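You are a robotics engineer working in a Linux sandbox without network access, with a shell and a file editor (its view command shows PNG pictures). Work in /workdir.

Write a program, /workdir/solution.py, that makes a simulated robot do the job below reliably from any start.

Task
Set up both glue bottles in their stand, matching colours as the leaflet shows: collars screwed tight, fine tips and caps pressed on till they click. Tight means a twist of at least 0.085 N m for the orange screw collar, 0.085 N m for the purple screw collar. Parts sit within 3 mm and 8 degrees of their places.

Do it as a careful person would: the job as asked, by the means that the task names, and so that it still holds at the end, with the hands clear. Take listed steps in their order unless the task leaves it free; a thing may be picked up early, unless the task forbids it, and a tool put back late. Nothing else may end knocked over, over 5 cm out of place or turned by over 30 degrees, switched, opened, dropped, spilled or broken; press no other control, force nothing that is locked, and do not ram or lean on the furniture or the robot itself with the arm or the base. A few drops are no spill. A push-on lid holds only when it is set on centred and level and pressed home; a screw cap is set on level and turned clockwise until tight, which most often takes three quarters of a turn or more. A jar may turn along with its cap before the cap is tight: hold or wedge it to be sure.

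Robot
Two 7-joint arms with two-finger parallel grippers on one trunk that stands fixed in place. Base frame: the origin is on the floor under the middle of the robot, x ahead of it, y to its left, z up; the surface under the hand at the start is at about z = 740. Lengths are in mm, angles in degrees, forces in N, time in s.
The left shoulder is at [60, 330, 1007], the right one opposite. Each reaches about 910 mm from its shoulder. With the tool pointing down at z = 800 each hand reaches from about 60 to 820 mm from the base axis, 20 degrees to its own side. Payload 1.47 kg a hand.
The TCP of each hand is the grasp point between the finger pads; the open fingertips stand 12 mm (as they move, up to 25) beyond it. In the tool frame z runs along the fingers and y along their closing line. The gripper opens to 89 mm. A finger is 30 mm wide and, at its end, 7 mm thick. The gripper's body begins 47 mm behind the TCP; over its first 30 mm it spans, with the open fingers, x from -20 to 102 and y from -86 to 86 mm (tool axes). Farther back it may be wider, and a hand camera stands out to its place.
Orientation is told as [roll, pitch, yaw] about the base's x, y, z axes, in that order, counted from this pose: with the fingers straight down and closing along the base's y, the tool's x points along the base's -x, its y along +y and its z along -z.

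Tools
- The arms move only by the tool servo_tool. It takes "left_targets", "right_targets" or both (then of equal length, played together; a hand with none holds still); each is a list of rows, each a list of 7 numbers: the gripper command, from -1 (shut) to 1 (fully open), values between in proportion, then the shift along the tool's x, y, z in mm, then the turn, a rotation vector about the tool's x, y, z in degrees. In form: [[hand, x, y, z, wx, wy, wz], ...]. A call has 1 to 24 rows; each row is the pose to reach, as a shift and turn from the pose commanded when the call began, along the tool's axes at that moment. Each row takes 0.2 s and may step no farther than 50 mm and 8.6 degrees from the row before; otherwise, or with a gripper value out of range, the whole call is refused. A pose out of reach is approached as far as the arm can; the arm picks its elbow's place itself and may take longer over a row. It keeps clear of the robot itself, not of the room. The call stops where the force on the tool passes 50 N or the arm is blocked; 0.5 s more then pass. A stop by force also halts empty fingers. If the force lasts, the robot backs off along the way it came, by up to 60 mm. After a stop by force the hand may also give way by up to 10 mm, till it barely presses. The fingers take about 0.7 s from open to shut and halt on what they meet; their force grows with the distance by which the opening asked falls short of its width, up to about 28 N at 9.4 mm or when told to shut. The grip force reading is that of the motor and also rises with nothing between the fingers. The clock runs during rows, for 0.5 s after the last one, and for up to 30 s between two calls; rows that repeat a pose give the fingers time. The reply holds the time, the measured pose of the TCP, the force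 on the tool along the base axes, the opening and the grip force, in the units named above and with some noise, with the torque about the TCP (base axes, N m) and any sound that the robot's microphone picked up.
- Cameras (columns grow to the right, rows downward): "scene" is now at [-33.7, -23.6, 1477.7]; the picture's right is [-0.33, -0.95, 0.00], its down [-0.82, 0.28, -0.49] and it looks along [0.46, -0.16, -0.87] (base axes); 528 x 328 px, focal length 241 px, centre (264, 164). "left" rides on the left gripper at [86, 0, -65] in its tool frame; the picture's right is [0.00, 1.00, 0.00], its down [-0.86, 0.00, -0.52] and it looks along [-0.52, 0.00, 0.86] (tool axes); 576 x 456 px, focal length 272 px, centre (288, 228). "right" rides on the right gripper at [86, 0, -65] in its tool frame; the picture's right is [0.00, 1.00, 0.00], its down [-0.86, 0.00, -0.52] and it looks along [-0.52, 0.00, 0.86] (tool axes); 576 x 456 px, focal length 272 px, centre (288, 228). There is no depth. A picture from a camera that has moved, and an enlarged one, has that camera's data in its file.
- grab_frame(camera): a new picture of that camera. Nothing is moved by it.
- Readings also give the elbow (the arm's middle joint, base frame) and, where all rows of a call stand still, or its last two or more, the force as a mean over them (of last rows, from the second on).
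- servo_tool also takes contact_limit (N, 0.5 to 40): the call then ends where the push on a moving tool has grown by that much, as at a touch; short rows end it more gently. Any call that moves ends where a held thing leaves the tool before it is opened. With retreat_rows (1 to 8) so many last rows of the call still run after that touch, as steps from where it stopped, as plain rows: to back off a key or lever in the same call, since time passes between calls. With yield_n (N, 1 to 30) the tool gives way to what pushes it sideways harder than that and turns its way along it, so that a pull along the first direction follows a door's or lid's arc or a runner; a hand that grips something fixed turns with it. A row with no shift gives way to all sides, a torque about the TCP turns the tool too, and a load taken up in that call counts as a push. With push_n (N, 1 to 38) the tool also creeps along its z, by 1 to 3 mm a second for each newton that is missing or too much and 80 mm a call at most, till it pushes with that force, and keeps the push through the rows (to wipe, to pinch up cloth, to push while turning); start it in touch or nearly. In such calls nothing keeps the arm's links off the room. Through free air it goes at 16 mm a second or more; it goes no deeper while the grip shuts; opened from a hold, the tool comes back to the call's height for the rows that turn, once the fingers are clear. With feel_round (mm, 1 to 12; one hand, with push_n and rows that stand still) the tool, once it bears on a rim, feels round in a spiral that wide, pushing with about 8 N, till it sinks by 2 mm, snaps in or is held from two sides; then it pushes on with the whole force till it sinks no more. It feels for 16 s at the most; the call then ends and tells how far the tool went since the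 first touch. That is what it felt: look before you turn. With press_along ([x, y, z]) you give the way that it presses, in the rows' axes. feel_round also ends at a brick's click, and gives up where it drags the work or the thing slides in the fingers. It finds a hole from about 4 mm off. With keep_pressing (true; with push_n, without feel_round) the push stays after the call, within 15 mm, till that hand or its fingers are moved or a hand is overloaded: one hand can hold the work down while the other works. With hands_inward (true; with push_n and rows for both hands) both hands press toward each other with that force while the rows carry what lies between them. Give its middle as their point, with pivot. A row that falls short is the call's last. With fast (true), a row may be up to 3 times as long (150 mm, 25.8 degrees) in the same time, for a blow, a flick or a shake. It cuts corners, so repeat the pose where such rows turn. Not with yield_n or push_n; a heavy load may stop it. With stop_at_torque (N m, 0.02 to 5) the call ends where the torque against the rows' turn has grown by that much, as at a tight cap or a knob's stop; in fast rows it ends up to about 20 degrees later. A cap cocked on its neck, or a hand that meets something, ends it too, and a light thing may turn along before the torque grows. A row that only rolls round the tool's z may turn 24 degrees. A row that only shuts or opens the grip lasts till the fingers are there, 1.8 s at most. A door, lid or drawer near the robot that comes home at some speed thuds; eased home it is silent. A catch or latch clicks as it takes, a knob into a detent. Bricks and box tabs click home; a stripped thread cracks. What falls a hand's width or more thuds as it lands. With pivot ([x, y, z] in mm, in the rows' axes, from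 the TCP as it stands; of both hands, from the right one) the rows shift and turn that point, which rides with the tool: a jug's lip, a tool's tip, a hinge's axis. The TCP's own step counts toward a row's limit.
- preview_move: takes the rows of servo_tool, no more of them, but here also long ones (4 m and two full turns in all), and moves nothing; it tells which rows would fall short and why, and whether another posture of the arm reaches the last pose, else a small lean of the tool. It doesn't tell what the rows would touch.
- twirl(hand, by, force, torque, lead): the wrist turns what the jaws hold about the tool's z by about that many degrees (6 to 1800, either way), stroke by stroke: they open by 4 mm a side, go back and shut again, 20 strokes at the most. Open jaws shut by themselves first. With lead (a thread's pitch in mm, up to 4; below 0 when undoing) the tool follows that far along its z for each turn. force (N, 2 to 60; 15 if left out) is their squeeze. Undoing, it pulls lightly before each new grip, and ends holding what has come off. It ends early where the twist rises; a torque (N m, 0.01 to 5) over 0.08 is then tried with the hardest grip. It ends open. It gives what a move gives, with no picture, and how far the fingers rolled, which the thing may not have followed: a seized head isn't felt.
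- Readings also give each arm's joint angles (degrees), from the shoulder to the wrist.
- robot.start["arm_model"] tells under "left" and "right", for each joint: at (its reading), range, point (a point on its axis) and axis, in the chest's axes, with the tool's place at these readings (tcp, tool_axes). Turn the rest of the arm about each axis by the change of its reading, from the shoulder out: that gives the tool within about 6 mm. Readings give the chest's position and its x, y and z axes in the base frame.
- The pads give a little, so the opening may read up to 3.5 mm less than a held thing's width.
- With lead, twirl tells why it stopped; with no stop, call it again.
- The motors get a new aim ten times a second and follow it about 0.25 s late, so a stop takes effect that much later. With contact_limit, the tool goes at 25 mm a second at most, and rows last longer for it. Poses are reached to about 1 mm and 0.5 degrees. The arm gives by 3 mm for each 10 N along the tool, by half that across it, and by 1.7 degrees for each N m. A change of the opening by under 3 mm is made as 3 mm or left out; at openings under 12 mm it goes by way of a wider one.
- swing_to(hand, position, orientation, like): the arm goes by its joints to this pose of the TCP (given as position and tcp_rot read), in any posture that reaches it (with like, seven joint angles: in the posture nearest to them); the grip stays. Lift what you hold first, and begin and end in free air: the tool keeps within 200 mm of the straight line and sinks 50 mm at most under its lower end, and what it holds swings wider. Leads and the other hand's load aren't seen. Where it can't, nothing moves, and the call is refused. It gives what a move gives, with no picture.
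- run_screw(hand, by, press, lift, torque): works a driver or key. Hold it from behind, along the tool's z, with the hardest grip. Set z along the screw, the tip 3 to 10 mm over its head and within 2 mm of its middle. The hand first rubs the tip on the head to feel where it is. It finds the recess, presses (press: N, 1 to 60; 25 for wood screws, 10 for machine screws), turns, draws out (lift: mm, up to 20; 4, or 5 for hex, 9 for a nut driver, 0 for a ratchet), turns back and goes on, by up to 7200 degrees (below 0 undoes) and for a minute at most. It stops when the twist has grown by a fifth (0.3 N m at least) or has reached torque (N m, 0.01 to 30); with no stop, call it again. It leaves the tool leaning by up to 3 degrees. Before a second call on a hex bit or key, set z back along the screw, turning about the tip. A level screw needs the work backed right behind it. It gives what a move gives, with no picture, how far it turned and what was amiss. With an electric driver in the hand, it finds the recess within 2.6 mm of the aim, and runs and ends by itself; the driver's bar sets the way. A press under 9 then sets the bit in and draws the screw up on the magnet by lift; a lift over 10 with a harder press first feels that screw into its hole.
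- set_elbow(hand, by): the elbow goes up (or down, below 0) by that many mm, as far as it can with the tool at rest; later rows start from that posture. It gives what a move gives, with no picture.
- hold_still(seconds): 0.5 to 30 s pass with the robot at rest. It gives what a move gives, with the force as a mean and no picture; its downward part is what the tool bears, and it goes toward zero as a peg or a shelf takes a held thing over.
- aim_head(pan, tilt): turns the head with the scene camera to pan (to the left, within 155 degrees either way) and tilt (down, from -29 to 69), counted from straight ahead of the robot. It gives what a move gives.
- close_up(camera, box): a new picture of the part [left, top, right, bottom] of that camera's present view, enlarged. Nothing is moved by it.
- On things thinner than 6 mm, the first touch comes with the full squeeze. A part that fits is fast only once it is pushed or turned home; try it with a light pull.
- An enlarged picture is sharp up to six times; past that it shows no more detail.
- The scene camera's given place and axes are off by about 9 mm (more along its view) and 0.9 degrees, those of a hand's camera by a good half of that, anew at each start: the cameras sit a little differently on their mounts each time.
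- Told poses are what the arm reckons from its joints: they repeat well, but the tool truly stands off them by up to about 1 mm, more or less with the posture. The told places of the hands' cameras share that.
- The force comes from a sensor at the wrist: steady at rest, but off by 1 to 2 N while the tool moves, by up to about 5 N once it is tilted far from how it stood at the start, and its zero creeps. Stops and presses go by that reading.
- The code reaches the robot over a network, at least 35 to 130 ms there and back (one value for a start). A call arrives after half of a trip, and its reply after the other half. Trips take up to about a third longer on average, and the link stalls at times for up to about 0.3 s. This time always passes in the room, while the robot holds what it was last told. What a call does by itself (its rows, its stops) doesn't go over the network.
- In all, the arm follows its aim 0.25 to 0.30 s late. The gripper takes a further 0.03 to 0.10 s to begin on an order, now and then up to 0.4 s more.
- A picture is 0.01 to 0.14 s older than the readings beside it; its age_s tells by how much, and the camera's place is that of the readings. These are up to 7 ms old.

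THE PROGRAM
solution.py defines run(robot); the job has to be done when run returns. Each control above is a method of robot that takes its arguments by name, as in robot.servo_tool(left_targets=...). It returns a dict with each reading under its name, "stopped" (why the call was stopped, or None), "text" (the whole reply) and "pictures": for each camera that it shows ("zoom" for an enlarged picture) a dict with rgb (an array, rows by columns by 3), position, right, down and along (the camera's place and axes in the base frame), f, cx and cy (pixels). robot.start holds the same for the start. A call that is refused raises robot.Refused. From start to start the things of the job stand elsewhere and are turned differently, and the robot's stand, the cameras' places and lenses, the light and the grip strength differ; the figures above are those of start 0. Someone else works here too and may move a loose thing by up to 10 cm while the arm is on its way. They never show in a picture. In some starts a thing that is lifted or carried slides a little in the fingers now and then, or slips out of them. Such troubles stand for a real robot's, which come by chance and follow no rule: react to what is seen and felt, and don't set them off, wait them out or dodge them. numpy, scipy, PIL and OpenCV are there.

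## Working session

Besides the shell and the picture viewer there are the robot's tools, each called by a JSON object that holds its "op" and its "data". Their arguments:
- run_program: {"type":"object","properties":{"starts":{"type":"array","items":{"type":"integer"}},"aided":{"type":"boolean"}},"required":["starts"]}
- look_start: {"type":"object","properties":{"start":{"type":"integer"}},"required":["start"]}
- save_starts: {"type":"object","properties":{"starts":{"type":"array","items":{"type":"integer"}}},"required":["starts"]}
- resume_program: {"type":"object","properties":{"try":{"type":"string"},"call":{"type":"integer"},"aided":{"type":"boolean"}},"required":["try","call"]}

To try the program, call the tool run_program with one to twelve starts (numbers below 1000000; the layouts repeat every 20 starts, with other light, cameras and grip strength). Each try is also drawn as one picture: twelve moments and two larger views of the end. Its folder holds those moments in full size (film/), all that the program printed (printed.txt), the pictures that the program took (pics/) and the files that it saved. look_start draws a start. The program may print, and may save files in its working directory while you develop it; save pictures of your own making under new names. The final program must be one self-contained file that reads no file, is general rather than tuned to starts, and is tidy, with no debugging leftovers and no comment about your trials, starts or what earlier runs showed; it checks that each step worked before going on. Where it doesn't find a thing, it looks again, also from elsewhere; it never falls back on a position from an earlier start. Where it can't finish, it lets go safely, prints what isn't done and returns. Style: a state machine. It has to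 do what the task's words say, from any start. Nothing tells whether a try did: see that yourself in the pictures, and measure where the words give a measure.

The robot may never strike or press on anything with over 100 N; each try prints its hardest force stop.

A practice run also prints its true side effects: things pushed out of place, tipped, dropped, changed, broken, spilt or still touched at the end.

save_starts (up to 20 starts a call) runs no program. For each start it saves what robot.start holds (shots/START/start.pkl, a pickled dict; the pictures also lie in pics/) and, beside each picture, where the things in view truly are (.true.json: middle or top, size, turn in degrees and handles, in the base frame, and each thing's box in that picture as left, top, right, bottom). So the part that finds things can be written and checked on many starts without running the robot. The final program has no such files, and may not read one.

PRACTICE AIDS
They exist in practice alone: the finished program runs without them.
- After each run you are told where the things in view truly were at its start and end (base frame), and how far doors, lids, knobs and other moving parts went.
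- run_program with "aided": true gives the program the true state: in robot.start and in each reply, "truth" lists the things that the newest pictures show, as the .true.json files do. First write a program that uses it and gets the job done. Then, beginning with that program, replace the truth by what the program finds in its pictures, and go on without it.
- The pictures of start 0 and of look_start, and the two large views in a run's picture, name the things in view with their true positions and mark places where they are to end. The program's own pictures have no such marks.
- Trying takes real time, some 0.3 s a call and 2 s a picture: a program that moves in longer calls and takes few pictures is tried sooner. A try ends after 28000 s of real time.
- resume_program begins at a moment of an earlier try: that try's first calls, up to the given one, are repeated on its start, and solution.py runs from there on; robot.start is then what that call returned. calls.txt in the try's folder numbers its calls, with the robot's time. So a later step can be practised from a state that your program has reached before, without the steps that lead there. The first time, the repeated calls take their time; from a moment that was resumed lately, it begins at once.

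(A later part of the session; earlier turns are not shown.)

```bash
cd /workdir && cat src/e_parts.py src/g_find.py
```

```text
# ----------------------------------------------------------------------------------------------- the parts

class Surface:
    """A stack of rings, each given by its height and its radius, or its half widths along x and y."""

    SIDES = 32

    def __init__(self, *profile):
        angles = (np.arange(self.SIDES) + 0.5) * 2 * np.pi / self.SIDES
        circle = np.c_[np.cos(angles), np.sin(angles)]
        oval = np.sign(circle) * abs(circle) ** 0.78
        rings = np.array([np.c_[size * (oval if len(size) == 2 else circle), np.full(self.SIDES, height)]
                          for height, *size in profile])
        beside = np.roll(rings, -1, axis=1)
        self.faces = np.stack([rings[:-1], beside[:-1], beside[1:], rings[1:]], axis=2).reshape(-1, 4, 3)
        self.normals = np.cross(self.faces[:, 2] - self.faces[:, 0], self.faces[:, 3] - self.faces[:, 1])
        numbers = np.pad(np.arange(len(self.faces)).reshape(-1, self.SIDES), ((1, 1), (0, 0)), constant_values=-1)
        starts = np.r_[rings, rings[:-1]].reshape(-1, 3)
        ways = np.r_[beside, rings[1:]].reshape(-1, 3) - starts
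        sides = np.c_[np.r_[numbers[1:], np.roll(numbers[1:-1], 1, axis=1)].ravel(),
                      np.r_[numbers[:-1], numbers[1:-1]].ravel()]
        counts = np.ceil(np.linalg.norm(ways, axis=1) / 1.5).astype(int)
        shares = np.concatenate([(np.arange(count) + 0.5) / count for count in counts if count])
        edge = np.repeat(np.arange(len(starts)), counts)
        self.points = starts[edge] + shares[:, None] * ways[edge]
        self.tangents, self.sides = unit(ways[edge]), sides[edge]
        self.rings, self.top = rings, rings[-1, 0, 2]
        self.box = Boxes([(rings.min(axis=(0, 1)), rings.max(axis=(0, 1)))])
        self.middle = (self.box.low[0] + self.box.high[0]) / 2

    def widths(self, heights, direction):
        return np.interp(heights, self.rings[:, 0, 2], 2 * (self.rings[:, :, :2] @ unit(direction[:2])).max(axis=1))

    def facing(self, view, pose):
        return ((pose.inverse(view.camera.p) - self.faces[:, 0]) * self.normals).sum(axis=1) > 0

    def mask(self, view, pose):
        """The pixels that the surface covers."""
        mask = np.zeros(view.size[::-1], np.uint8)
        corners = view.project(pose(self.faces[self.facing(view, pose)]))
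        for face in np.round(16 * np.clip(corners, -2000, 3000)).astype(np.int32):
            cv2.fillConvexPoly(mask, face, 1, shift=4)
        return mask

    def outline(self, view, pose, blinds=(), covered=0):
        """The outline that is neither hidden nor on covered pixels: points of the part, pixels, outward normals."""
        lit = np.r_[self.facing(view, pose), False][self.sides].astype(int)
        sense = lit[:, 0] - lit[:, 1]
        points, tangents = self.points[sense != 0], (self.tangents * sense[:, None])[sense != 0]
        pixels = view.project(pose(points))
        along = view.project(pose(points + 0.1 * tangents)) - pixels
        normals = unit(along)[:, ::-1] * [-1, 1]
        keep = view.shows(pose(points), blinds) & (np.linalg.norm(along, axis=1) > 0.02 * view.scale(pose.p))
        if keep.any():
            keep &= sample(self.mask(view, pose) | covered, [pixels + 2.5 * normals])[0] == 0
        return points[keep], pixels[keep], normals[keep]


@dataclass(frozen=True)
class Shape:
    """A kind of part.  Heights are along its axis, from its mouth."""
    body: Surface
    paint: Surface      # the share of the body that has the part's colour
    side_edge: float    # the height up to which a hand covers it that grips it from the side
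    end_depth: float    # the height down to which a hand covers it that grips it along its axis
    seat: float         # the height at which it ends on the part below
    entry: float        # how far above its seat it first meets that part
    home: float         # how near to its seat it must look
    most_skew: float    # how far off the fingers' direction it may be held while it is fitted
    round: bool = True


def round_surfaces(*profile, needle=()):
    return [Surface((0, 0.0), *rings, (rings[-1][0], 0.0)) for rings in ([*profile, *needle], profile)]


SHAPES = {
    "bottle": Shape(Surface((0, 0.0), (0, 11.5, 20), (3, 12.7, 21.25), (55, 12.7, 21.25), (60, 11.3, 18),
                            (63.5, 8.5, 11.5), (64.5, 7.1), (77, 7.1), (77, 0.0)),
                    Surface((7.9, 12.7, 21.25), (52.7, 12.7, 21.25)),
                    side_edge=30, end_depth=37, seat=-22, entry=22, home=2, most_skew=12, round=False),
    "collar": Shape(*round_surfaces((0, 12.4), (14.9, 12.4), (16, 11.4), (16, 3.15), (22.8, 3.15), (24, 2.3)),
                    side_edge=5.5, end_depth=3, seat=64.7, entry=13, home=1.5, most_skew=10),
    "tip": Shape(*round_surfaces((0, 6.75), (9.6, 6.75), (10, 6.4), (10, 4.6), (17, 4.6), (21, 2.05),
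                                 needle=[(21, 0.6), (37, 0.6)]),
                 side_edge=7.5, end_depth=11, seat=15.7, entry=8.3, home=1, most_skew=7),
    "cap": Shape(*round_surfaces((0, 7.5), (12, 7.5), (13, 7.0), (31.5, 7.0), (33, 6.0)),
                 side_edge=9, end_depth=12.8, seat=10.2, entry=27, home=0.9, most_skew=7),
}


@dataclass(frozen=True)
class Sighting:
    """A part as fitted to pictures; support is the share of its outline that they bear out."""
    kind: str
    pose: Pose
    support: float
    miss: float

    @property
    def merit(self):
        return self.support - self.miss


def edge_equations(view, colour, outline, pose, middle, span, fine):
    """For each outline point: how a shift and a turn move it, how far off its edge is, and whether it has one."""
    points, pixels, normals = outline
    scale, tint = view.scale(middle), view.tints[colour]
    offsets = find_edges(view.rgb if fine else tint, pixels, normals, max(span * scale, 2))[0]
    inside, outside = sample(tint, [pixels + (offsets + way * (1.5 + 0.7 * scale))[:, None] * normals for way in (-1, 1)])
    outward = unit(view.rays(pixels + normals) - view.rays(pixels))
    rows = np.c_[outward, np.radians(np.cross(pose(points) - middle, outward))]
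    return rows, offsets / scale, inside - outside > 0.08, np.full(len(points), 1 / scale)


def fit(kind, colour, views, guess, blinds=(), beside=(), reach=4.0, shift=20.0, tilt=30.0, frame=np.eye(3)):
    """Lay a part's outline on the edges in the views.

    Edges are sought within reach of the guess, which may be off by shift and tilt (along and about the frame's
    axes).  Beside lists the surfaces and poses of other things of the same colour.  Each view may slip a little.
    """
    paint, pose = SHAPES[kind].paint, guess
    covers = [sum(surface.mask(view, place) for surface, place in beside) for view in views]
    slips = np.zeros((len(views), 2))
    prior = block_diag(frame / np.square(shift) @ frame.T, frame / np.square(tilt) @ frame.T, np.eye(slips.size) / 0.3 ** 2)
    for stage, span in enumerate([reach, reach, reach * 0.7, reach / 2, max(reach / 3, 1.2), 1.0, 0.8, 0.8]):
        middle, equations = pose(paint.middle), []
        for view, covered, slip, own in zip(views, covers, slips, np.eye(len(views))):
            points, pixels, normals = paint.outline(view, pose, blinds, covered)
            if len(points) > 3:
                outline = points, pixels + view.scale(middle) * slip, normals
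                rows, *rest = edge_equations(view, colour, outline, pose, middle, span, stage > 4)
                equations.append((np.c_[rows, np.kron(own, normals)], *rest))
        if not equations:
            return Sighting(kind, guess, 0.0, np.inf)
        rows, misses, real, grain = map(np.concatenate, zip(*equations))
        so_far = np.r_[middle - guess(paint.middle), turn_of(pose.R @ guess.R.T), slips.ravel()]
        step = np.zeros(len(prior))
        for _ in range(4):
            weighted = rows.T * real / (8 * ((span / 4 + 0.3 * grain) ** 2 + (misses - rows @ step) ** 2))
            step = np.linalg.solve(weighted @ rows + prior, weighted @ misses - prior @ so_far)
        pose = pose.turned(step[3:6], middle).moved(step[:3])
        slips += step[6:].reshape(-1, 2)
    misses = abs(misses - rows @ step)
    support = (real & (misses < 0.4 + 0.6 * grain)).sum() / max(len(misses), 25)
    return Sighting(kind, pose, float(support), float(np.minimum(misses, 0.6).mean()))


def resting_rotations(kind):
    """The ways in which a part may stand or lie, near enough for a fit to start from."""
    standing = [turn(0, 0, angle) for angle in ((0,) if SHAPES[kind].round else range(0, 180, 30))]
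    lying = [turn(0, 0, angle) @ turn(0, 90, 0) for angle in range(0, 360, 30)]
    return standing + lying


def neck_end(bottle, views, blinds):
    """A bottle's label looks alike both ways up: choose the way that fits the edges of its white ends."""
    shape = SHAPES["bottle"]

    def contrast(pose):
        falls = [np.zeros(1)]
        for view in views:
            points, pixels, normals = shape.body.outline(view, pose, blinds)
            white = abs(points[:, 2] - shape.paint.middle[2]) > 26
            if white.any():
                falls.append(find_edges(np.log(view.rgb + 25), pixels[white], normals[white], 2)[1])
        return np.minimum(np.concatenate(falls), 0.1).mean()

    ways = [bottle, bottle @ Pose(2 * shape.paint.middle, turn(0, 180, 0))]
    return max(ways, key=(lambda pose: pose.axis[2]) if abs(bottle.axis[2]) > 0.6 else contrast)


def unexplained(view, colour, known):
    """The pixels of this colour that none of the known surfaces accounts for."""
    mask = cv2.morphologyEx(view.coloured(colour).astype(np.uint8), cv2.MORPH_CLOSE, np.ones((3, 3)))
    for surface, pose in known:
        rim = 3 + 2 * int(min(1.5 * view.scale(pose.p), 8))
        if view.frames(pose.p, -200):
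            mask &= 1 - cv2.dilate(surface.mask(view, pose), np.ones((rim, rim)))
    return mask


def blobs(mask, least_area):
    """The patches of a mask, each as a mask, the largest first."""
    count, labels, stats, _ = cv2.connectedComponentsWithStats(cv2.morphologyEx(mask, cv2.MORPH_CLOSE, np.ones((5, 5))))
    areas = stats[:, cv2.CC_STAT_AREA]
    return [(labels == label).astype(np.uint8) for label in np.argsort(-areas) if label and areas[label] > least_area]


def centroid(mask):
    moments = cv2.moments(mask)
    return np.array([moments["m10"], moments["m01"]]) / max(moments["m00"], 1)


def recognise(colour, blob, views, ground, blinds, beside):
    """The part, resting on the ground, that best explains a blob of the first view and all the views' edges."""
    view, middle, guesses = views[0], centroid(blob), []
    for kind, shape in SHAPES.items():
        for rotation in resting_rotations(kind):
            rise = -((shape.body.points - shape.paint.middle) @ rotation[2]).min()
            height = ground(view.at_height(middle, TABLE + rise)) + rise
            pose = Pose(view.at_height(middle, height) - rotation @ shape.paint.middle, rotation)
            off = centroid(shape.paint.mask(view, pose))
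            pose = pose.moved(view.at_height(middle, height) - view.at_height(off, height))
            mask = shape.paint.mask(view, pose)
            guesses.append((cv2.countNonZero(mask & blob) / max(cv2.countNonZero(mask | blob), 1), kind, pose))
    guesses.sort(key=lambda guess: -guess[0])
    best = max((fit(kind, colour, views, pose, blinds, beside, reach=6) for _, kind, pose in guesses[:16]),
               key=lambda sighting: sighting.merit)
    return replace(best, pose=neck_end(best.pose, views, blinds)) if best.kind == "bottle" else best


def coloured_spots(colour, views, low, high, blinds, known):
    """The places between two corners on which the views agree that something new has this colour, the surest first."""
    pitch = 3.0
    ground = grid(low, high, pitch)
    heights = np.arange(low[2], high[2], 6.0)
    space = np.concatenate([ground + height * UP for height in heights])
    votes = np.array([sample(unexplained(view, colour, known), view.project(space), 0) for view in views]) > 0
    likely = votes.sum(axis=0) >= 2
    shown = np.array([view.shows(space[likely], blinds) for view in views])
    count = (votes[:, likely] & shown).sum(axis=0)
    score = np.zeros(likely.shape, np.float32)
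    score[likely] = (count >= 2) * (count / (shown.sum(axis=0) + 0.5)) ** 3
    score = score.reshape(len(heights), *ground.shape[:2])
    total, moment = (cv2.GaussianBlur(np.tensordot(weights, score, 1), (0, 0), 5 / pitch)
                     for weights in (np.ones(len(heights)), heights))
    peaks = (total == cv2.dilate(total, np.ones((11, 11)))) & (total > 0.08)
    spots = ground[peaks] + np.outer(moment[peaks] / total[peaks], UP)
    return spots[np.argsort(-total[peaks])]


# ------------------------------------------------------------------------------------------ finding things

SURVEY_PLACES = ([(440, 200, 1050)], [(330, 120, 980), (520, 330, 1000)], [(270, 330, 1030), (560, 60, 1060)])
STAND_PLACES = ((0, 65, 230), (90, 35, 260), (90, 85, 230), (-90, 55, 200), (-170, 50, 230))
SURE = 0.62


def nearer(hands, point):
    return max(hands, key=lambda hand: hand.side * point[1])


def views_from(scene, hand, poses, *zoom):
    park(scene, hand.other)
    if hand.opening < FULL_OPENING:
        hand.grip(FULL_OPENING)
    return [look(hand, *zoom) for pose in poses if travel_to_any(scene, hand, [pose])]


def survey(scene, hands, places):
    """Views all round from above, each hand on its own side."""
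    return [view for hand in hands for view in views_from(
        scene, hand, [Pose(np.multiply(place, (1.0, hand.side, 1)), tool_down(angle * hand.side))
                      for place in places for angle in (0, -90, 90, 180)])]


def locate_fixtures(scene, hands, wide):
    """Find the stand in wide views, calibrate the cameras on it, and find the leaflet behind it."""
    guess = find_stand(wide, TABLE)
    if guess is None:
        raise Trouble("the stand is not in view")
    scene.stand, close, pairs = guess, [], []
    for hand in hands:
        close += views_from(scene, hand, [aim(guess.p, angle * hand.side, *rest) for angle, *rest in STAND_PLACES], guess.p, 75)
        pairs.append(views_from(scene, hand, [Pose(guess.p + (-40, aside * hand.side, 225), tool_down(0, -65))
                                              for aside in (0, 120)]))
    rings = guess(list(SOCKETS.values()))
    scene.stand, miss = Calibration(hands, close + [view for view in sum(pairs, wide) if view.shows(rings).all()], guess).run()
    if miss > 0.6:
        raise Trouble("the views of the stand do not agree")
    points = np.concatenate([np.zeros((0, 3))] + [stereo_points(*pair) for pair in pairs if len(pair) == 2])
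    behind_board = Pose(scene.stand([BOARD_HIGH[0] + 40, 0, -STAND_HEIGHT]), scene.stand.R @ turn(0, 30, 0) @ turn(0, 0, 180))
    scene.leaflet = find_leaflet(points, scene.stand, TABLE) or behind_board


def take_stock(scene, views, point, radius):
    """Recognise the loose parts round a point, and note where they lie."""
    for part in scene.placed():
        if not part.fitted and np.linalg.norm((part.middle - point)[:2]) < 0.6 * radius:
            part.pose = None
    for colour, pair in itertools.product(COLOURS, (views, views[::-1])):
        view = pair[0]
        for blob in blobs(unexplained(view, colour, scene.alike(colour)), 40 * view.scale(point) ** 2)[:4]:
            if np.linalg.norm(view.at_height(centroid(blob), point[2]) - point) > radius:
                continue
            sighting = recognise(colour, blob, pair, scene.ground, scene.blinds(), scene.alike(colour))
            part, points = scene.parts[colour, sighting.kind], sighting.pose(SHAPES[sighting.kind].body.points)
            afloat = np.clip(0, scene.height(points, 2), scene.height(points, -2))
            if sighting.support > SURE and abs(afloat) < 4 and not part.fitted:
                part.pose = sighting.pose.moved(-afloat * UP)


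def study(scene, hands, point, radius):
    hand = nearer(hands, point)
    around = np.array([point + 18 * level(angle) for angle in range(0, 360, 45)])
    places = [(angle * hand.side, elevation, distance) for elevation, distance in ((CAMERA_DIP, 250), (72, 290))
              for angle in (-90, 0, -150, 90, -45, 45, -120, 180, 135)]
    near = [part for part in scene.placed() if not part.fitted and np.linalg.norm(part.middle - point) < 0.6 * radius]
    take_stock(scene, look_twice(scene, hand, around, radius, places, near), point, radius)


def search(scene, hands, wide):
    """Study the coloured spots of wide views till no part is missing."""
    low, high = scene.stand.p + (-300, -460, -34), scene.stand.p + (260, 460, 35)
    for colour in COLOURS:
        own = [part for part in scene.parts.values() if part.colour == colour and not part.fitted]
        for spot in coloured_spots(colour, wide, low, high, scene.blinds(), scene.alike(colour))[:12]:
            printed = LEAFLET_BOXES.distance(scene.leaflet.inverse(spot[None])) < 12
            known = any(part.pose and np.linalg.norm(part.middle - spot) < 0.7 * part.shape.body.top for part in own)
            if not printed and not known and not all(part.pose for part in own):
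                with suppress(Trouble):
                    study(scene, hands, spot, 85)


def best_fit(scene, part, views, guesses, **options):
    """The best fit of a part from several guesses; the first one that is beyond doubt ends the search."""
    stack, best = [each for each in scene.parts.values() if each.colour == part.colour and each.fitted], None
    blinds, beside = scene.blinds([part, *stack]), scene.alike(part.colour, [part]) + options.pop("beside", [])
    for guess in guesses:
        sighting = fit(part.kind, part.colour, views, guess, blinds, beside, **options)
        if best is None or sighting.merit > best.merit + 0.06:
            best = sighting
        if best.support > 0.8:
            break
    return best


def measure_hold(scene, hand, views):
    """See how the hand's load sits between its pads, where it may have slid or turned."""
    tool = hand.pose
    pads = tool.advanced(finger_reach(hand.gap) - 6).p
    guesses = [(tool @ hand.hold).turned(lean * tool.R[:, 1], pads).moved(tool.R @ (across, 0, along))
               for lean in (0, 14, -14, 30, -30) for across in (0, 6, -6) for along in (0, 6)]
    sighting = best_fit(scene, hand.load, views, guesses, shift=5, tilt=(0.5, 10, 0.5), frame=tool.R)
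    if sighting.support < 0.45:
        raise Trouble(f"the {hand.load} is not to be seen in the fingers")
    hand.hold = tool.inverse @ sighting.pose


def measure_fitted(scene, part, views, beside):
    """See where exactly a part stands that has been fitted; tells whether it is there."""
    upright = Pose(part.pose.p, axes(UP, part.pose.R[:, 1]))
    sighting = best_fit(scene, part, views, [upright], beside=beside, reach=3, shift=(3, 3, 1.5), tilt=(0.3, 0.3, 10))
    if sighting.support > 0.35:
        part.pose = sighting.pose
    return sighting.support > 0.35
```

```bash
cd /workdir && cat src/f_scene.py
```

```text
# ------------------------------------------------------------------------------- what is where on the table

BOARD_LOW, BOARD_HIGH, BOARD_TOP = np.array([-165, -290]), np.array([95, 290]), -28.0
STAND_BOXES = Boxes([((-28, -75, BOARD_TOP), (28, 75, 0)), ((-36, -83, BOARD_TOP), (36, 83, -14))])
PEG_BOXES = Boxes([((x - half, y - half, BOARD_TOP), (x + half, y + half, -19))
                   for x, y, half in ((-75, -150, 3), (15, -150, 4.5), (-70, 225, 3), (15, 235, 4.5))])
LEAFLET_BOXES = Boxes([((-150, -240, 0), (3, 240, 310))])
BACKGROUND_BOXES = Boxes([((340, -900, -40), (400, 500, 330))])
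MAST_AND_SHOULDERS = Pose(np.zeros(3), np.eye(3)), Boxes([
    ((-70, -45, 700), (45, 45, 1500)), ((-20, 250, 700), (140, 410, 1100)), ((-20, -410, 700), (140, -250, 1100))])
RING = Surface((0, 0.0), (0, 19, 27.5), (0.3, 19, 27.5), (0.3, 0.0))


@dataclass(eq=False)
class Part:
    colour: str
    kind: str
    pose: Pose = None       # None while it is carried or lost
    fitted: bool = False
    tight: bool = False     # it has taken its twist, or its press
    tries: int = 0

    def __str__(self):
        return f"{self.colour} {self.kind}"

    @property
    def shape(self):
        return SHAPES[self.kind]

    @property
    def middle(self):
        return self.pose(self.shape.paint.middle)


class Scene:
    """What is known of the things on the table, and how much room they leave."""

    def __init__(self):
        self.stand = None
        self.leaflet = None
        self.parts = {(colour, kind): Part(colour, kind) for kind in KINDS for colour in COLOURS}

    def placed(self, but=()):
        return [part for part in self.parts.values() if part.pose and part not in but]

    def stack(self, part):
        """The parts that belong under this one, from the bottom up, and itself."""
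        return [self.parts[part.colour, kind] for kind in KINDS[:KINDS.index(part.kind) + 1]]

    def socket(self, colour):
        return self.stand @ Pose(SOCKETS[colour], np.eye(3))

    def seat(self, part):
        """Where the part is to end."""
        below = self.socket(part.colour) if part.kind == "bottle" else self.stack(part)[-2].pose
        return Pose(below.advanced(part.shape.seat).p, self.stand.R)

    def ground(self, points, margin=0.0):
        """The height of table, board or stand under the points, with their edges taken a margin farther out."""
        place = self.stand.inverse(points)[..., :2]
        on_board = ((place > BOARD_LOW - margin) & (place < BOARD_HIGH + margin)).all(axis=-1)
        on_stand = (abs(place) < STAND_BOXES.high[0, :2] + margin).all(axis=-1)
        return self.stand.p[2] + np.select([on_stand, on_board], [0, BOARD_TOP], -STAND_HEIGHT)

    def height(self, points, margin=0.0):
        """How far the lowest of the points is above the ground."""
        return float((points[:, 2] - self.ground(points, margin)).min())

    def fixtures(self):
        known = [(self.stand, STAND_BOXES), (self.stand, PEG_BOXES), (self.stand, BACKGROUND_BOXES),
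                 (self.leaflet, LEAFLET_BOXES)]
        return [(pose, boxes) for pose, boxes in known if pose]

    def blinds(self, but=()):
        """What may hide a part from a camera."""
        return self.fixtures() + [(part.pose, part.shape.body.box) for part in self.placed(but)
                                  if part.fitted or part.kind == "bottle"]

    def alike(self, colour, but=()):
        """The known surfaces of this colour."""
        return [(RING, self.socket(colour))] + [(part.shape.paint, part.pose) for part in self.placed(but)
                                                if part.colour == colour]

    def room(self, hand, pose, opening=None, but=()):
        """How near the hand and its load would come to anything but the ground."""
        others = [MAST_AND_SHOULDERS, *self.fixtures(), *hand.other.bodies(hand.other.pose)]
        cloud = np.concatenate([np.zeros((0, 3))] + [part.pose(part.shape.body.points[::7]) for part in self.placed(but)])
        return min(min(boxes.distance(place.inverse(cloud)), *(separation((place, boxes), other) for other in others))
                   for place, boxes in hand.bodies(pose, opening))

    def free_air(self, hand, pose, opening=None):
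        """The same, and also above every loose part, wherever it may have got to."""
        tallest = max((part.shape.body.top for part in self.parts.values() if not part.fitted and part is not hand.load),
                      default=0)
        lowest = min(place(boxes.points)[:, 2].min() for place, boxes in hand.bodies(pose, opening))
        return min(lowest - (TABLE + STAND_HEIGHT + BOARD_TOP + tallest), self.room(hand, pose, opening))


# -------------------------------------------------------------------------------------------------- moving

TRAVEL_HEIGHTS = (0, 850, 880, 910, 945, 980, 1020, 1070)
AIR = 12.0


def lifted(pose, height, way):
    return pose.moved(way * max(height - pose.p[2], 0) / way[2])


def passable(scene, hand, low, high):
    """Whether the straight way up from a pose is nowhere tighter than that pose."""
    shares = np.linspace(0, 1, int(np.linalg.norm(high.p - low.p) / 25) + 2)[1:]
    need = min(scene.room(hand, low), AIR) - 2
    return high.p[2] == low.p[2] or all(scene.room(hand, low.moved(share * (high.p - low.p))) > need for share in shares)


def plan_route(scene, hand, goal):
    """Where to rise to, where to swing to and with which joint angles, so that the goal lies straight ahead."""
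    here, arm = hand.pose, hand.arm
    if arm.solve(goal) is None:
        raise Trouble(f"the {hand.name} hand cannot reach the pose")
    for height, upright in itertools.product(TRAVEL_HEIGHTS, (False, True)):
        start, end = (lifted(pose, height, UP if upright else -pose.axis) for pose in (here, goal))
        first, last = arm.solve(start, hand.joints), arm.solve(end)
        if first is None or last is None or min(scene.free_air(hand, start), scene.free_air(hand, end)) < AIR:
            continue
        sweep = abs(last - first).sum()
        shares = np.linspace(0, 1, int(sweep / 15) + 3)[1:-1]
        margins = AIR + np.sin(np.pi * shares) * min(sweep / 8, 15)
        path = (arm.forward(first + share * (last - first))[0].moved(-hand.offset) for share in shares)
        if (all(scene.free_air(hand, pose) > margin for pose, margin in zip(path, margins))
                and passable(scene, hand, here, start) and passable(scene, hand, goal, end)):
            return start, end, last
    raise Trouble(f"the {hand.name} hand finds no clear way")


def travel(scene, hand, goal):
    start, end, joints = plan_route(scene, hand, goal)
    stopped = start.p[2] > hand.pose.p[2] + 1 and hand.line(start)
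    stopped = stopped or hand.swing(end, joints)["stopped"]
    stopped = stopped or (end.p[2] > goal.p[2] + 1 and hand.line(goal))
    if hand.load and hand.gap < 3:
        raise Trouble(f"the {hand.load} slipped out")
    if stopped or np.linalg.norm(hand.pose.p - goal.p) > 8:
        raise Trouble(f"the {hand.name} hand was stopped on its way")


def travel_to_any(scene, hand, goals):
    """Go to the first of the goals that has a clear way; tells whether one had."""
    for goal in goals:
        before = hand.pose
        try:
            travel(scene, hand, goal)
            return True
        except Trouble:
            if np.linalg.norm(hand.step_to(before)) > 1 and scene.free_air(hand, hand.pose) < AIR / 2:
                raise
    return False


def park(scene, hand):
    place = Pose(np.array([290.0, 560.0 * hand.side, 1020.0]), tool_down(0))
    if np.linalg.norm(hand.step_to(place)) > 20:
        travel(scene, hand, place)


# ------------------------------------------------------------------------------------------------- looking

def aim(point, camera_heading, elevation, distance):
    """The tool's pose that has the point in the middle of its camera's view."""
    camera = Pose(np.zeros(3), tool_down(camera_heading, CAMERA_DIP - elevation)) @ CAMERA
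    return Pose(point - distance * camera.axis, camera.R) @ CAMERA.inverse


def look(hand, point=None, radius=None):
    """The whole view of the hand's camera, or an enlarged one round a point."""
    if point is None:
        return View(hand, hand.link("grab_frame", camera=hand.name)["pictures"][hand.name])
    lens = hand.link.robot.start["pictures"][hand.name]
    size = np.array(np.shape(lens["rgb"])[1::-1])
    seen = (hand.pose @ hand.mount).inverse(point)
    half = size * np.clip(lens["f"] * radius / seen[2] / size[1], 1 / 12, 1 / 2)
    middle = np.clip(lens["f"] * seen[:2] / seen[2] + [lens["cx"], lens["cy"]], half, size - half)
    box = np.round(np.r_[middle - half, middle + half]).astype(int).tolist()
    return View(hand, hand.link("close_up", camera=hand.name, box=box)["pictures"]["zoom"])


def viewpoints(scene, hand, points, places, but=()):
    """Poses for the places (heading, elevation, distance), in their order but those that show the points best first."""
    bodies = scene.blinds(but) + hand.other.bodies(hand.other.pose)[:1]
    middle = (points.min(axis=0) + points.max(axis=0)) / 2
    poses = [aim(middle, *place) for place in places]
    shares = [in_sight((pose @ hand.mount).p, points, bodies).mean() for pose in poses]
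    for index in np.argsort(np.linspace(0, 0.25, len(poses)) - shares):
        if shares[index] > 0.2 and scene.free_air(hand, poses[index]) > AIR + 3:
            yield poses[index]


def look_twice(scene, hand, points, radius, places, but=()):
    """Two enlarged views of the points from different sides."""
    park(scene, hand.other)
    if hand.opening < FULL_OPENING:
        hand.grip(FULL_OPENING)
    views = []
    for _ in range(2):
        goals = (pose for pose in viewpoints(scene, hand, points, places, but)
                 if all(50 < abs(wrap(heading(pose.R[:, 1]) - heading(view.tool.R[:, 1]))) < 125 for view in views))
        if not travel_to_any(scene, hand, goals):
            raise Trouble(f"the {hand.name} hand finds no place to look from")
        views.append(look(hand, (points.min(axis=0) + points.max(axis=0)) / 2, radius))
    return views


# --------------------------------------------------------------------------------------------------- grips

FLOOR_GAP = 0.9
LEDGE = 9.0     # the height of the board over the table, and of the pegs over the board


@dataclass(frozen=True)
class Grip:
    """A way to take a part: its pose in the tool's frame, its width between the pads and the opening before."""
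    hold: Pose
    width: float
    opening: float


def pinch(shape, hold):
    """The width of a part between the pads, and the length of its axis along which they bear on it."""
    heights = np.arange(0.25, shape.body.top, 0.5)
    widths, axis = shape.body.widths(heights, hold.R[1]), hold(np.outer(heights, UP))
    between = (abs(axis[:, 0]) < FINGER_HALF_WIDTH) & (axis[:, 2] < finger_reach(widths.max()) - PAD_SETBACK)
    width = widths[between].max(initial=0)
    return width, (between & (widths > width - 1.2)).sum() / 2


def end_pose(shape, pose, closing, depth):
    """The tool along the axis of a part, its fingertips at this height of it."""
    reach = finger_reach(shape.body.widths(depth + 1, closing @ pose.R))
    return Pose(pose.advanced(depth + reach).p, axes(-pose.axis, closing))


def end_poses(part):
    """Poses of the tool along the axis of a standing part, each with a cost."""
    shape, pose = part.shape, part.pose
    for spin, extra in itertools.product(range(0, 360, 15 if shape.round else 90), (0, 3, 6)):
        closing = pose.R @ level(spin)
        yield end_pose(shape, pose, closing, shape.end_depth + extra), extra + (not shape.round) * 6 * abs(level(spin)[1])


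def side_poses(scene, part):
    """Poses of the tool across a part's mouth end, as deep as the ground lets them, each with a cost."""
    shape, pose = part.shape, part.pose
    across = heading(pose.axis) + 90
    for angle in range(0, 360, 180 if 15 < pose.tilt < 165 else 30):
        for lean, extra, bite in itertools.product((0, 12, -12, 25, -25, 45, -45), (0, -1.5, 2, 8), (12, 4)):
            rotation = axes(-UP, level(across + angle)) @ turn(0, lean, 0)
            along = pose.axis @ rotation
            width = shape.body.widths(shape.side_edge, rotation[:, 1] @ pose.R)
            corner = np.array([np.sign(along[0]) * FINGER_HALF_WIDTH, 0, finger_reach(width) - bite])
            tool = Pose(pose.advanced(shape.side_edge + extra).p - rotation @ corner, rotation)
            rise = max(FLOOR_GAP - scene.height(tool(gripper_boxes(round(width)).points), 2), 0)
            if abs(along[0]) > 0.55:
                yield tool.moved(rise * UP), (10 + abs(lean) / 5 + 15 * abs(along[2]) + abs(extra) + 4 * (along[0] > 0)
                                              + 2 * max(5 - bite + rise, 0))


def takeover(shape, hold, gap):
    """The grips along its axis that another hand can get on a held part, the best first."""
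    giver = Pose(np.zeros(3), np.eye(3)), gripper_boxes(round(gap))
    closings = [level(90), level(-90)] if shape.round else [hold.R @ level(spin) for spin in (0, 180, 90, 270)]
    for extra, closing in itertools.product(np.arange(0.5, 9, 1.0), closings):
        tool = end_pose(shape, hold, closing, shape.end_depth + extra)
        width, length = pinch(shape, tool.inverse @ hold)
        if length >= 2.5 and all(separation(giver, (tool, gripper_boxes(round(each)))) > 2.8 for each in (width, width + 14)):
            yield Grip(tool.inverse @ hold, width, width + 14)


def tool_over(seat, shape, hold, camera_heading, height=0.0):
    """The tool's pose that holds a part upright at a height over its seat, with the camera toward a heading."""
    across = tool_down(camera_heading) @ hold.R[:, 1]
    if not shape.round:
        across = np.copysign(1, across @ seat.R[:, 1]) * seat.R[:, 1]
    return Pose(seat.p + height * UP, axes(UP, across)) @ hold.inverse


def plan_pick(scene, hands, part, onward=True):
    """The hand and the grip with which to take a part, or None; onward: so that it can go on to its seat."""
    shape, options = part.shape, []
    poses = [*end_poses(part)] if part.pose.tilt < 40 else []
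    for (tool, cost), spare in itertools.product(poses + [*side_poses(scene, part)], (14, 8)):
        hold = tool.inverse @ part.pose
        width, length = pinch(shape, hold)
        grip = Grip(hold, width, width + spare)
        floor = min(scene.height(tool(gripper_boxes(round(gap)).points), 2) for gap in (width, grip.opening))
        if length >= 4 and floor > FLOOR_GAP - 0.1:
            options += [(cost + (14 - spare) / 2 + hand_cost(scene, hand, part, tool), hand, grip) for hand in hands]
    options.sort(key=lambda option: option[0])
    for least_room, (_, hand, grip) in itertools.product((8, 3), options):
        if accessible(scene, hand, part, grip, least_room) and (not onward or goes_on(scene, hand, part, grip)):
            return hand, grip
    return None


def accessible(scene, hand, part, grip, least_room):
    tool = part.pose @ grip.hold.inverse
    return (all(scene.room(hand, tool.advanced(-back), grip.opening, [part]) > least_room for back in (0, 25))
            and all(hand.arm.solve(pose) is not None for pose in (tool, lifted(tool.advanced(-60), 910, UP))))


def plan_rake(scene, hands, part):
    """For a part that lies too near a peg or the board's edge: a hand, a loose grip over that, and a way to draw it."""
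    shape, pose = part.shape, part.pose
    width, points = shape.body.widths(shape.side_edge, level(heading(pose.axis) + 90) @ pose.R), pose(shape.body.points)
    over = np.r_[pose.advanced(shape.side_edge).p[:2], points[:, 2].min() + LEDGE + FLOOR_GAP + finger_reach(width + 10)]
    grips = [Grip(Pose(over, tool_down(heading(pose.axis) + angle)).inverse @ pose, width, width + 10) for angle in (0, 180)]
    for distance, side in itertools.product((15, 9), (90, -90)):
        way = level(heading(pose.axis) + side)
        swept = np.concatenate([points + step * way for step in np.arange(4, distance + 4, 3)])
        part.pose = pose.moved(distance * way)
        freed = plan_pick(scene, hands, part)
        part.pose = pose
        if freed and scene.height(swept) > -1 and PEG_BOXES.distance(scene.stand.inverse(swept)) > 0:
            for hand, grip in itertools.product((freed[0], freed[0].other), grips):
                if accessible(scene, hand, part, grip, FLOOR_GAP / 3):
                    return hand, grip, (distance + 5) * way
    return None


def along_fingers(hold):
    return hold.axis[2] < -0.75


def hand_cost(scene, hand, part, tool):
    """Long reaches to the part and to its seat count against a hand, and so does a wrist turned far round."""
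    fitter = hand if along_fingers(tool.inverse @ part.pose) else hand.other
    stretches = np.array([hand.arm.stretch(tool.p), fitter.arm.stretch(scene.seat(part).p)])
    wrist = abs(wrap(heading(tool.R[:, 0]) - hand.arm.bearing(tool.p)))
    return (np.maximum(stretches - 520, 0) ** 2).sum() / 2500 + stretches[0] / 200 + (wrist / 110) ** 2


def goes_on(scene, hand, part, grip):
    """Whether the hand can fit a part so held, or hand it to the other for that."""
    if not along_fingers(grip.hold):
        hand, grip = hand.other, next(takeover(part.shape, grip.hold, grip.width), None)
    return grip is not None and hand.arm.solve(tool_over(scene.seat(part), part.shape, grip.hold, 0, 60)) is not None


def offers(scene, giver):
    """Poses in which the giver can hold its load out over the board, each with the other hand's grip on it."""
    shape, taker = giver.load.shape, giver.other
    for grip in itertools.islice(takeover(shape, giver.hold, giver.gap), 4):
        relative = giver.hold @ grip.hold.inverse
        between = axes(relative.axis + UP, relative.axis - UP)
        for yaw, height, ahead in itertools.product((0, 25, -25), (95, 125, 160), (-125, -150)):
            rotation = axes(-UP, level(90 * giver.side + yaw)) @ between.T
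            place = np.array([scene.stand.p[0] + ahead, 0, scene.stand.p[2] + height])
            pose = Pose(place - rotation @ giver.hold.p, rotation)
            taking = [(pose @ relative).advanced(-back) for back in (0, 70)]
            if (scene.free_air(giver, pose) > AIR + 3 and scene.free_air(taker, taking[0], grip.opening) > AIR + 3
                    and all(taker.arm.solve(each) is not None for each in taking)):
                yield pose


def resting_places(scene, hand):
    """Poses of the tool that rest its load on the board, standing or lying as it is held, the roomiest first."""
    shape, options = hand.load.shape, []
    for x, y, angle in itertools.product((-115, -85), range(-240, 241, 40), (90 * hand.side, 0)):
        held = tool_down(angle) @ hand.hold.R
        axis = UP if along_fingers(hand.hold) else level(heading(held[:, 2]))
        across = held[:, 1] if along_fingers(hand.hold) or not shape.round else np.cross(UP, axis)
        pose = Pose(scene.stand([x, y, 0]), axes(axis, across)).advanced(-shape.body.middle[2])
        if shape.round:
            pose = Pose(pose.p, turn(*unit(np.cross(held[:, 2], axis)) * angle_between(held[:, 2], axis)) @ held)
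        tool = pose @ hand.hold.inverse
        drop = min(scene.height(pose(shape.body.points)), scene.height(tool(gripper_boxes(round(hand.gap)).points)))
        tool = tool.moved(-drop * UP)
        options.append((abs(tool.p[1]) / 30 - scene.room(hand, tool, hand.gap + 14), len(options), tool))
    return [tool for *_, tool in sorted(options) if hand.arm.solve(tool) is not None]
```

```bash
cd /workdir && cat dev/hook.py dev/replay.py dev/off.py dev/ed.py build.py
```

```text
# ==== DEV HOOK (not part of the final program)
import pickle, time, traceback, base64, sys
np.set_printoptions(precision=1, suppress=True, linewidth=220)
DEV = dict(n=0, log=[], states=[], truth={}, t0=time.process_time())
_call = Link.__call__
def _logged(self, control, **a):
    DEV['n'] += 1
    try:
        r = _call(self, control, **a)
    except Trouble as t:
        DEV['log'].append((DEV['n'], control, a, str(t)))
        print('      #%d REFUSED %s' % (DEV['n'], str(t)[:230]))
        raise
    keep = {k: v for k, v in r.items() if k != 'pictures'}
    keep['pictures'] = {c: {k: v for k, v in p.items() if k != 'rgb'} for c, p in r.get('pictures', {}).items()}
    DEV['log'].append((DEV['n'], control, a, keep))
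    for t in r.get('truth', []) or []:
        DEV['truth'][t['name']] = dict(t, n=DEV['n'])
    heard = [l for l in r['text'].split('\n') if l.startswith('heard')]
    if r.get('stopped') or heard:
        print('      #%d %s %s' % (DEV['n'], str(r.get('stopped'))[:150], heard))
    if DEV.get('verbose') and control == 'servo_tool':
        h = 'left' if 'left_targets' in a else 'right'
        print('      #%d %s p%s r%s F%s T%s gap %.1f' % (DEV['n'], h[0], np.array(r[h + '_position']), np.array(r[h + '_tcp_rot']), np.array(r[h + '_ft_force']), r[h + '_torque'], r[h + '_finger_gap']))
    return r
Link.__call__ = _logged
def _true(colour, kind):
    for n, t in DEV['truth'].items():
        if n.startswith(colour) and kind in n and 'foam' not in n and DEV['n'] - t['n'] < 4:
            return t
def _cmp(colour, kind, pose):
    t, c = _true(colour, kind), pose(SHAPES[kind].body.middle)
    s = 'c%s tilt %.1f hd %.0f' % (c, pose.tilt, heading(pose.R[:, 1]) if pose.tilt < 40 else heading(pose.axis))
    return s + (' | err%s tilt %s yaw %s' % (c - t['centre'], t['tilt'], t['yaw']) if t else '')
_best_fit = best_fit
def best_fit(scene, part, views, guesses, **o):
    s = _best_fit(scene, part, views, guesses, **o)
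    print('    #%d %s %s sup %.2f miss %.2f %s' % (DEV['n'], sys._getframe(1).f_code.co_name, part, s.support, s.miss, _cmp(part.colour, part.kind, s.pose)))
    return s
_recognise = recognise
def recognise(colour, *a):
    s = _recognise(colour, *a)
    print('    #%d recog %s %s sup %.2f miss %.2f %s' % (DEV['n'], colour, s.kind, s.support, s.miss, _cmp(colour, s.kind, s.pose)))
    return s
_press = press
def press(*a, **k):
    DEV['verbose'] = True
    try:
        r = _press(*a, **k)
    finally:
        DEV['verbose'] = False
    print('    #%d press -> %s' % (DEV['n'], r))
    return r
_shut_on = shut_on
def shut_on(hand, width):
    r = _shut_on(hand, width)
    print('    #%d shut %s gap %.1f for %.1f' % (DEV['n'], hand.name, hand.gap, width))
    return r
_roll = roll
def roll(hand, angle, *a, **k):
    r = _roll(hand, angle, *a, **k)
    print('    #%d roll %.0f -> %s z %.1f yaw %.0f twist %.3f Fz %.1f' % (DEV['n'], angle, r, hand.pose.p[2], heading(hand.pose.R[:, 1]), hand.twist, hand.push))
    return r
def _pack(job):
    P = lambda p: p and (p.p, p.R)
    key = lambda p: p and (p.colour, p.kind)
    return dict(stand=P(job.scene.stand), leaflet=P(job.scene.leaflet),
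                parts={k: dict(vars(p), pose=P(p.pose)) for k, p in job.scene.parts.items()},
                hands=[dict(mount=P(h.mount), offset=h.offset, wood_tint=h.wood_tint, opening=h.opening, load=key(h.load), hold=P(h.hold)) for h in job.hands],
                job={k: v for k, v in vars(job).items() if k not in ('hands', 'scene', 'part', 'hand')}, part=key(job.part), hand=job.hand and job.hand.name)
def _unpack(job, d):
    P = lambda p: p and Pose(*p)
    job.scene.stand, job.scene.leaflet = P(d['stand']), P(d['leaflet'])
    for k, v in d['parts'].items():
        vars(job.scene.parts[k]).update(v, pose=P(v['pose']))
    for h, v in zip(job.hands, d['hands']):
        vars(h).update(v, mount=P(v['mount']), hold=P(v['hold']), load=job.scene.parts.get(v['load']))
    vars(job).update(d['job'])
    job.part = job.scene.parts.get(d['part'])
    job.hand = {h.name: h for h in job.hands}.get(d['hand'])
def _wrap(state):
    inner = getattr(Job, state.name.lower())
    def method(self):
        if DEV.get('resume'):
            name, packed = DEV.pop('resume')
            _unpack(self, packed)
            return State[name]
        DEV['states'].append((DEV['n'], state.name, pickle.dumps(_pack(self))))
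        if DEV.get('stop') and DEV['stop'](self, state):
            return State.DONE
        if state is not State.CHOOSE:
            print('#%d t%.0f cpu%.0f %s %s %s' % (DEV['n'], self.hands[0].link.readings['time'], time.process_time() - DEV['t0'], state.name, self.part, self.hand and self.hand.name), flush=True)
        return inner(self)
    setattr(Job, state.name.lower(), method)
for _s in State:
    if _s is not State.DONE:
        _wrap(_s)
_run = run
def run(robot):
    try:
        _run(robot)
    except Exception:
        print(traceback.format_exc())
    finally:
        start = {k: v for k, v in robot.start.items() if k != 'pictures'}
        start['pictures'] = {c: dict(p, rgb=np.zeros((*np.shape(p['rgb'])[:2], 0))) for c, p in robot.start.get('pictures', {}).items()}
        pickle.dump(dict(start=start, log=DEV['log'], states=DEV['states']), open('log.pkl', 'wb'))
"""exec after off.py: rebuild views / job state from a dev run"""
import json
class Run:
    def __init__(s,name):
        s.dir='runs/'+name; D=pickle.load(open(s.dir+'/log.pkl','rb')); s.start=D['start']; s.log={e[0]:e for e in D['log']}; s.states=D['states']
        files=sorted(glob.glob(s.dir+'/pics/*.png'),key=lambda f:int(os.path.basename(f).split('_')[0]))
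        calls=[n for n,e in s.log.items() if e[1] in('close_up','grab_frame') and isinstance(e[3],dict)]
        s.files=dict(zip(calls[::-1],files[::-1]))
    def picture(s,n,cam): return cv2.imread(s.files[n])[...,::-1].copy()
    def job(s,n):
        """job with the latest packed state at or before n, readings at n"""
        j=Job(Fake(s.start)); st=[x for x in s.states if x[0]<=n][-1]; _unpack(j,pickle.loads(st[2])); s.read(j,n); j.state=st[1]; return j
    def read(s,j,n):
        L=j.hands[0].link; L.readings=dict(s.start)
        for k in sorted(s.log):
            if k<=n and isinstance(s.log[k][3],dict): L.readings.update(s.log[k][3])
    def view(s,j,n):
        s.read(j,n); _,c,a,r=s.log[n]; h={h.name:h for h in j.hands}[a['camera']]; cam='zoom' if c=='close_up' else h.name
        return View(h,dict(r['pictures'][cam],rgb=s.picture(n,cam)))
    def truth(s,n,colour,kind):
        return next((t for t in s.log[n][3].get('truth',[]) if t['name'].startswith(colour) and kind in t['name'] and 'foam' not in t['name']),None)
_h=open('dev/hook.py').read(); exec(_h[_h.index('def _unpack'):_h.index('def _wrap')])
"""offline harness: exec the src parts, build Views from logs"""
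import sys,os,pickle,glob,time
os.chdir('/workdir')
for f in sorted(glob.glob('src/*.py')): exec(compile(open(f).read(),f,'exec'),globals())
np.set_printoptions(precision=2,suppress=True,linewidth=220)
RUNS=sorted(glob.glob('runs/02[345]_start*'),key=lambda r:int(r.split('start')[1])%20)
class Fake:
    def __init__(s,start): s.start=start
def load(run):
    D=pickle.load(open(run+'/log.pkl','rb'))
    L=Link(Fake(D['start'])); H={n:Hand(L,n) for n in('left','right')}
    H['left'].other=H['right']; H['right'].other=H['left']
    V=[]
    for e in D['log']:
        L.readings.update(e['readings']); pic=dict(e['pic']); pic['rgb']=cv2.imdecode(pic['rgb'],1)
        v=View(H[e['cam']],pic); v.tag=e['tag']; V.append(v)
    return H,V,D.get('truth')
def show(ims,n=4,w=2000,path='v/a.png'):
    ims=[np.clip(i,0,255).astype('u1') for i in ims]
    ims=[cv2.cvtColor(i,cv2.COLOR_GRAY2RGB) if i.ndim==2 else i for i in ims]
    h,ww=max(i.shape[0] for i in ims),max(i.shape[1] for i in ims)
    ims=[cv2.copyMakeBorder(i,0,h-i.shape[0],0,ww-i.shape[1],cv2.BORDER_CONSTANT) for i in ims]
    while len(ims)%n: ims.append(ims[0]*0)
    im=np.vstack([np.hstack(ims[i:i+n]) for i in range(0,len(ims),n)])[...,::-1]
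    s=min(1,w/im.shape[1]); cv2.imwrite(path,cv2.resize(im,None,fx=s,fy=s,interpolation=cv2.INTER_AREA))
def label(im,t,y=15):
    im=np.ascontiguousarray(np.clip(im,0,255).astype('u1')); cv2.putText(im,t,(5,y),0,.55,(0,160,0),2); return im
def calibrated(r):
    H,V,T=load(r); p,R,val=pickle.load(open('dev/cal.pkl','rb'))[r]
    c=Calibration(list(H.values()),[v for v in V if v.tag=='stand'],Pose(p,R)); c.apply(val); c.measure_wood(Pose(p,R))
    return H,V,T,Pose(p,R)
def kind_of(n): return [k for k in KINDS if k in n][0]
def draw(v,kind,pose,blinds=(),im=None,col=(0,255,0),surf='paint'):
    im=np.ascontiguousarray(np.clip(v.rgb,0,255).astype('u1')) if im is None else im
    _,px,n=getattr(SHAPES[kind],surf).outline(v,pose,blinds)
    for q,m in zip(px,n): cv2.line(im,tuple((q*16).astype(int).tolist()),tuple(((q+2*m)*16).astype(int).tolist()),col,1,cv2.LINE_AA,4)
    return im
def blinds_of(V,st):
    lv=[v for v in V if v.tag=='leaflet']
    lf=find_leaflet(np.concatenate([stereo_points(a,b) for a,b in zip(lv,lv[1:]) if a.hand is b.hand]),st,740)
    return [(st,Boxes([((-28,-75,-28),(28,75,0)),((-36,-83,-28),(36,83,-14))])),(lf,Boxes([((-150,-225,0),(4,225,306))]))],lf
def sub(f,a,b):
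    f='/workdir/src/'+f; s=open(f).read(); assert s.count(a)==1,(f,a,s.count(a)); open(f,'w').write(s.replace(a,b))
def between(f,a,b,new):
    f='/workdir/src/'+f; s=open(f).read(); i=s.index(a); j=s.index(b,i) if b else len(s); open(f,'w').write(s[:i]+new+s[j:])
"""build.py [final] | build.py dev [stop-expr] | build.py resume RUN CALL [stop-expr]"""
import sys,glob,pickle,base64
src=''.join(open(f).read() for f in sorted(glob.glob('src/*.py')))
a=sys.argv[1:]
if a and a[0]!='final':
    src+=open('dev/hook.py').read()
    if a[0]=='resume':
        D=pickle.load(open('runs/%s/log.pkl'%a[1],'rb')); n=int(a[2]); st=[s for s in D['states'] if s[0]==n][-1]
        print('resume at',st[0],st[1])
        src+="DEV['n']=%d\nDEV['resume']=(%r,pickle.loads(base64.b64decode(%r)))\n"%(n,st[1],base64.b64encode(st[2]).decode())
        a=a[2:]
    if len(a)>1: src+="DEV['stop']=lambda job,state: %s\n"%a[1]
compile(src,'solution.py','exec'); open('solution.py','w').write(src); print(len(src.split('\n')),'lines')
```

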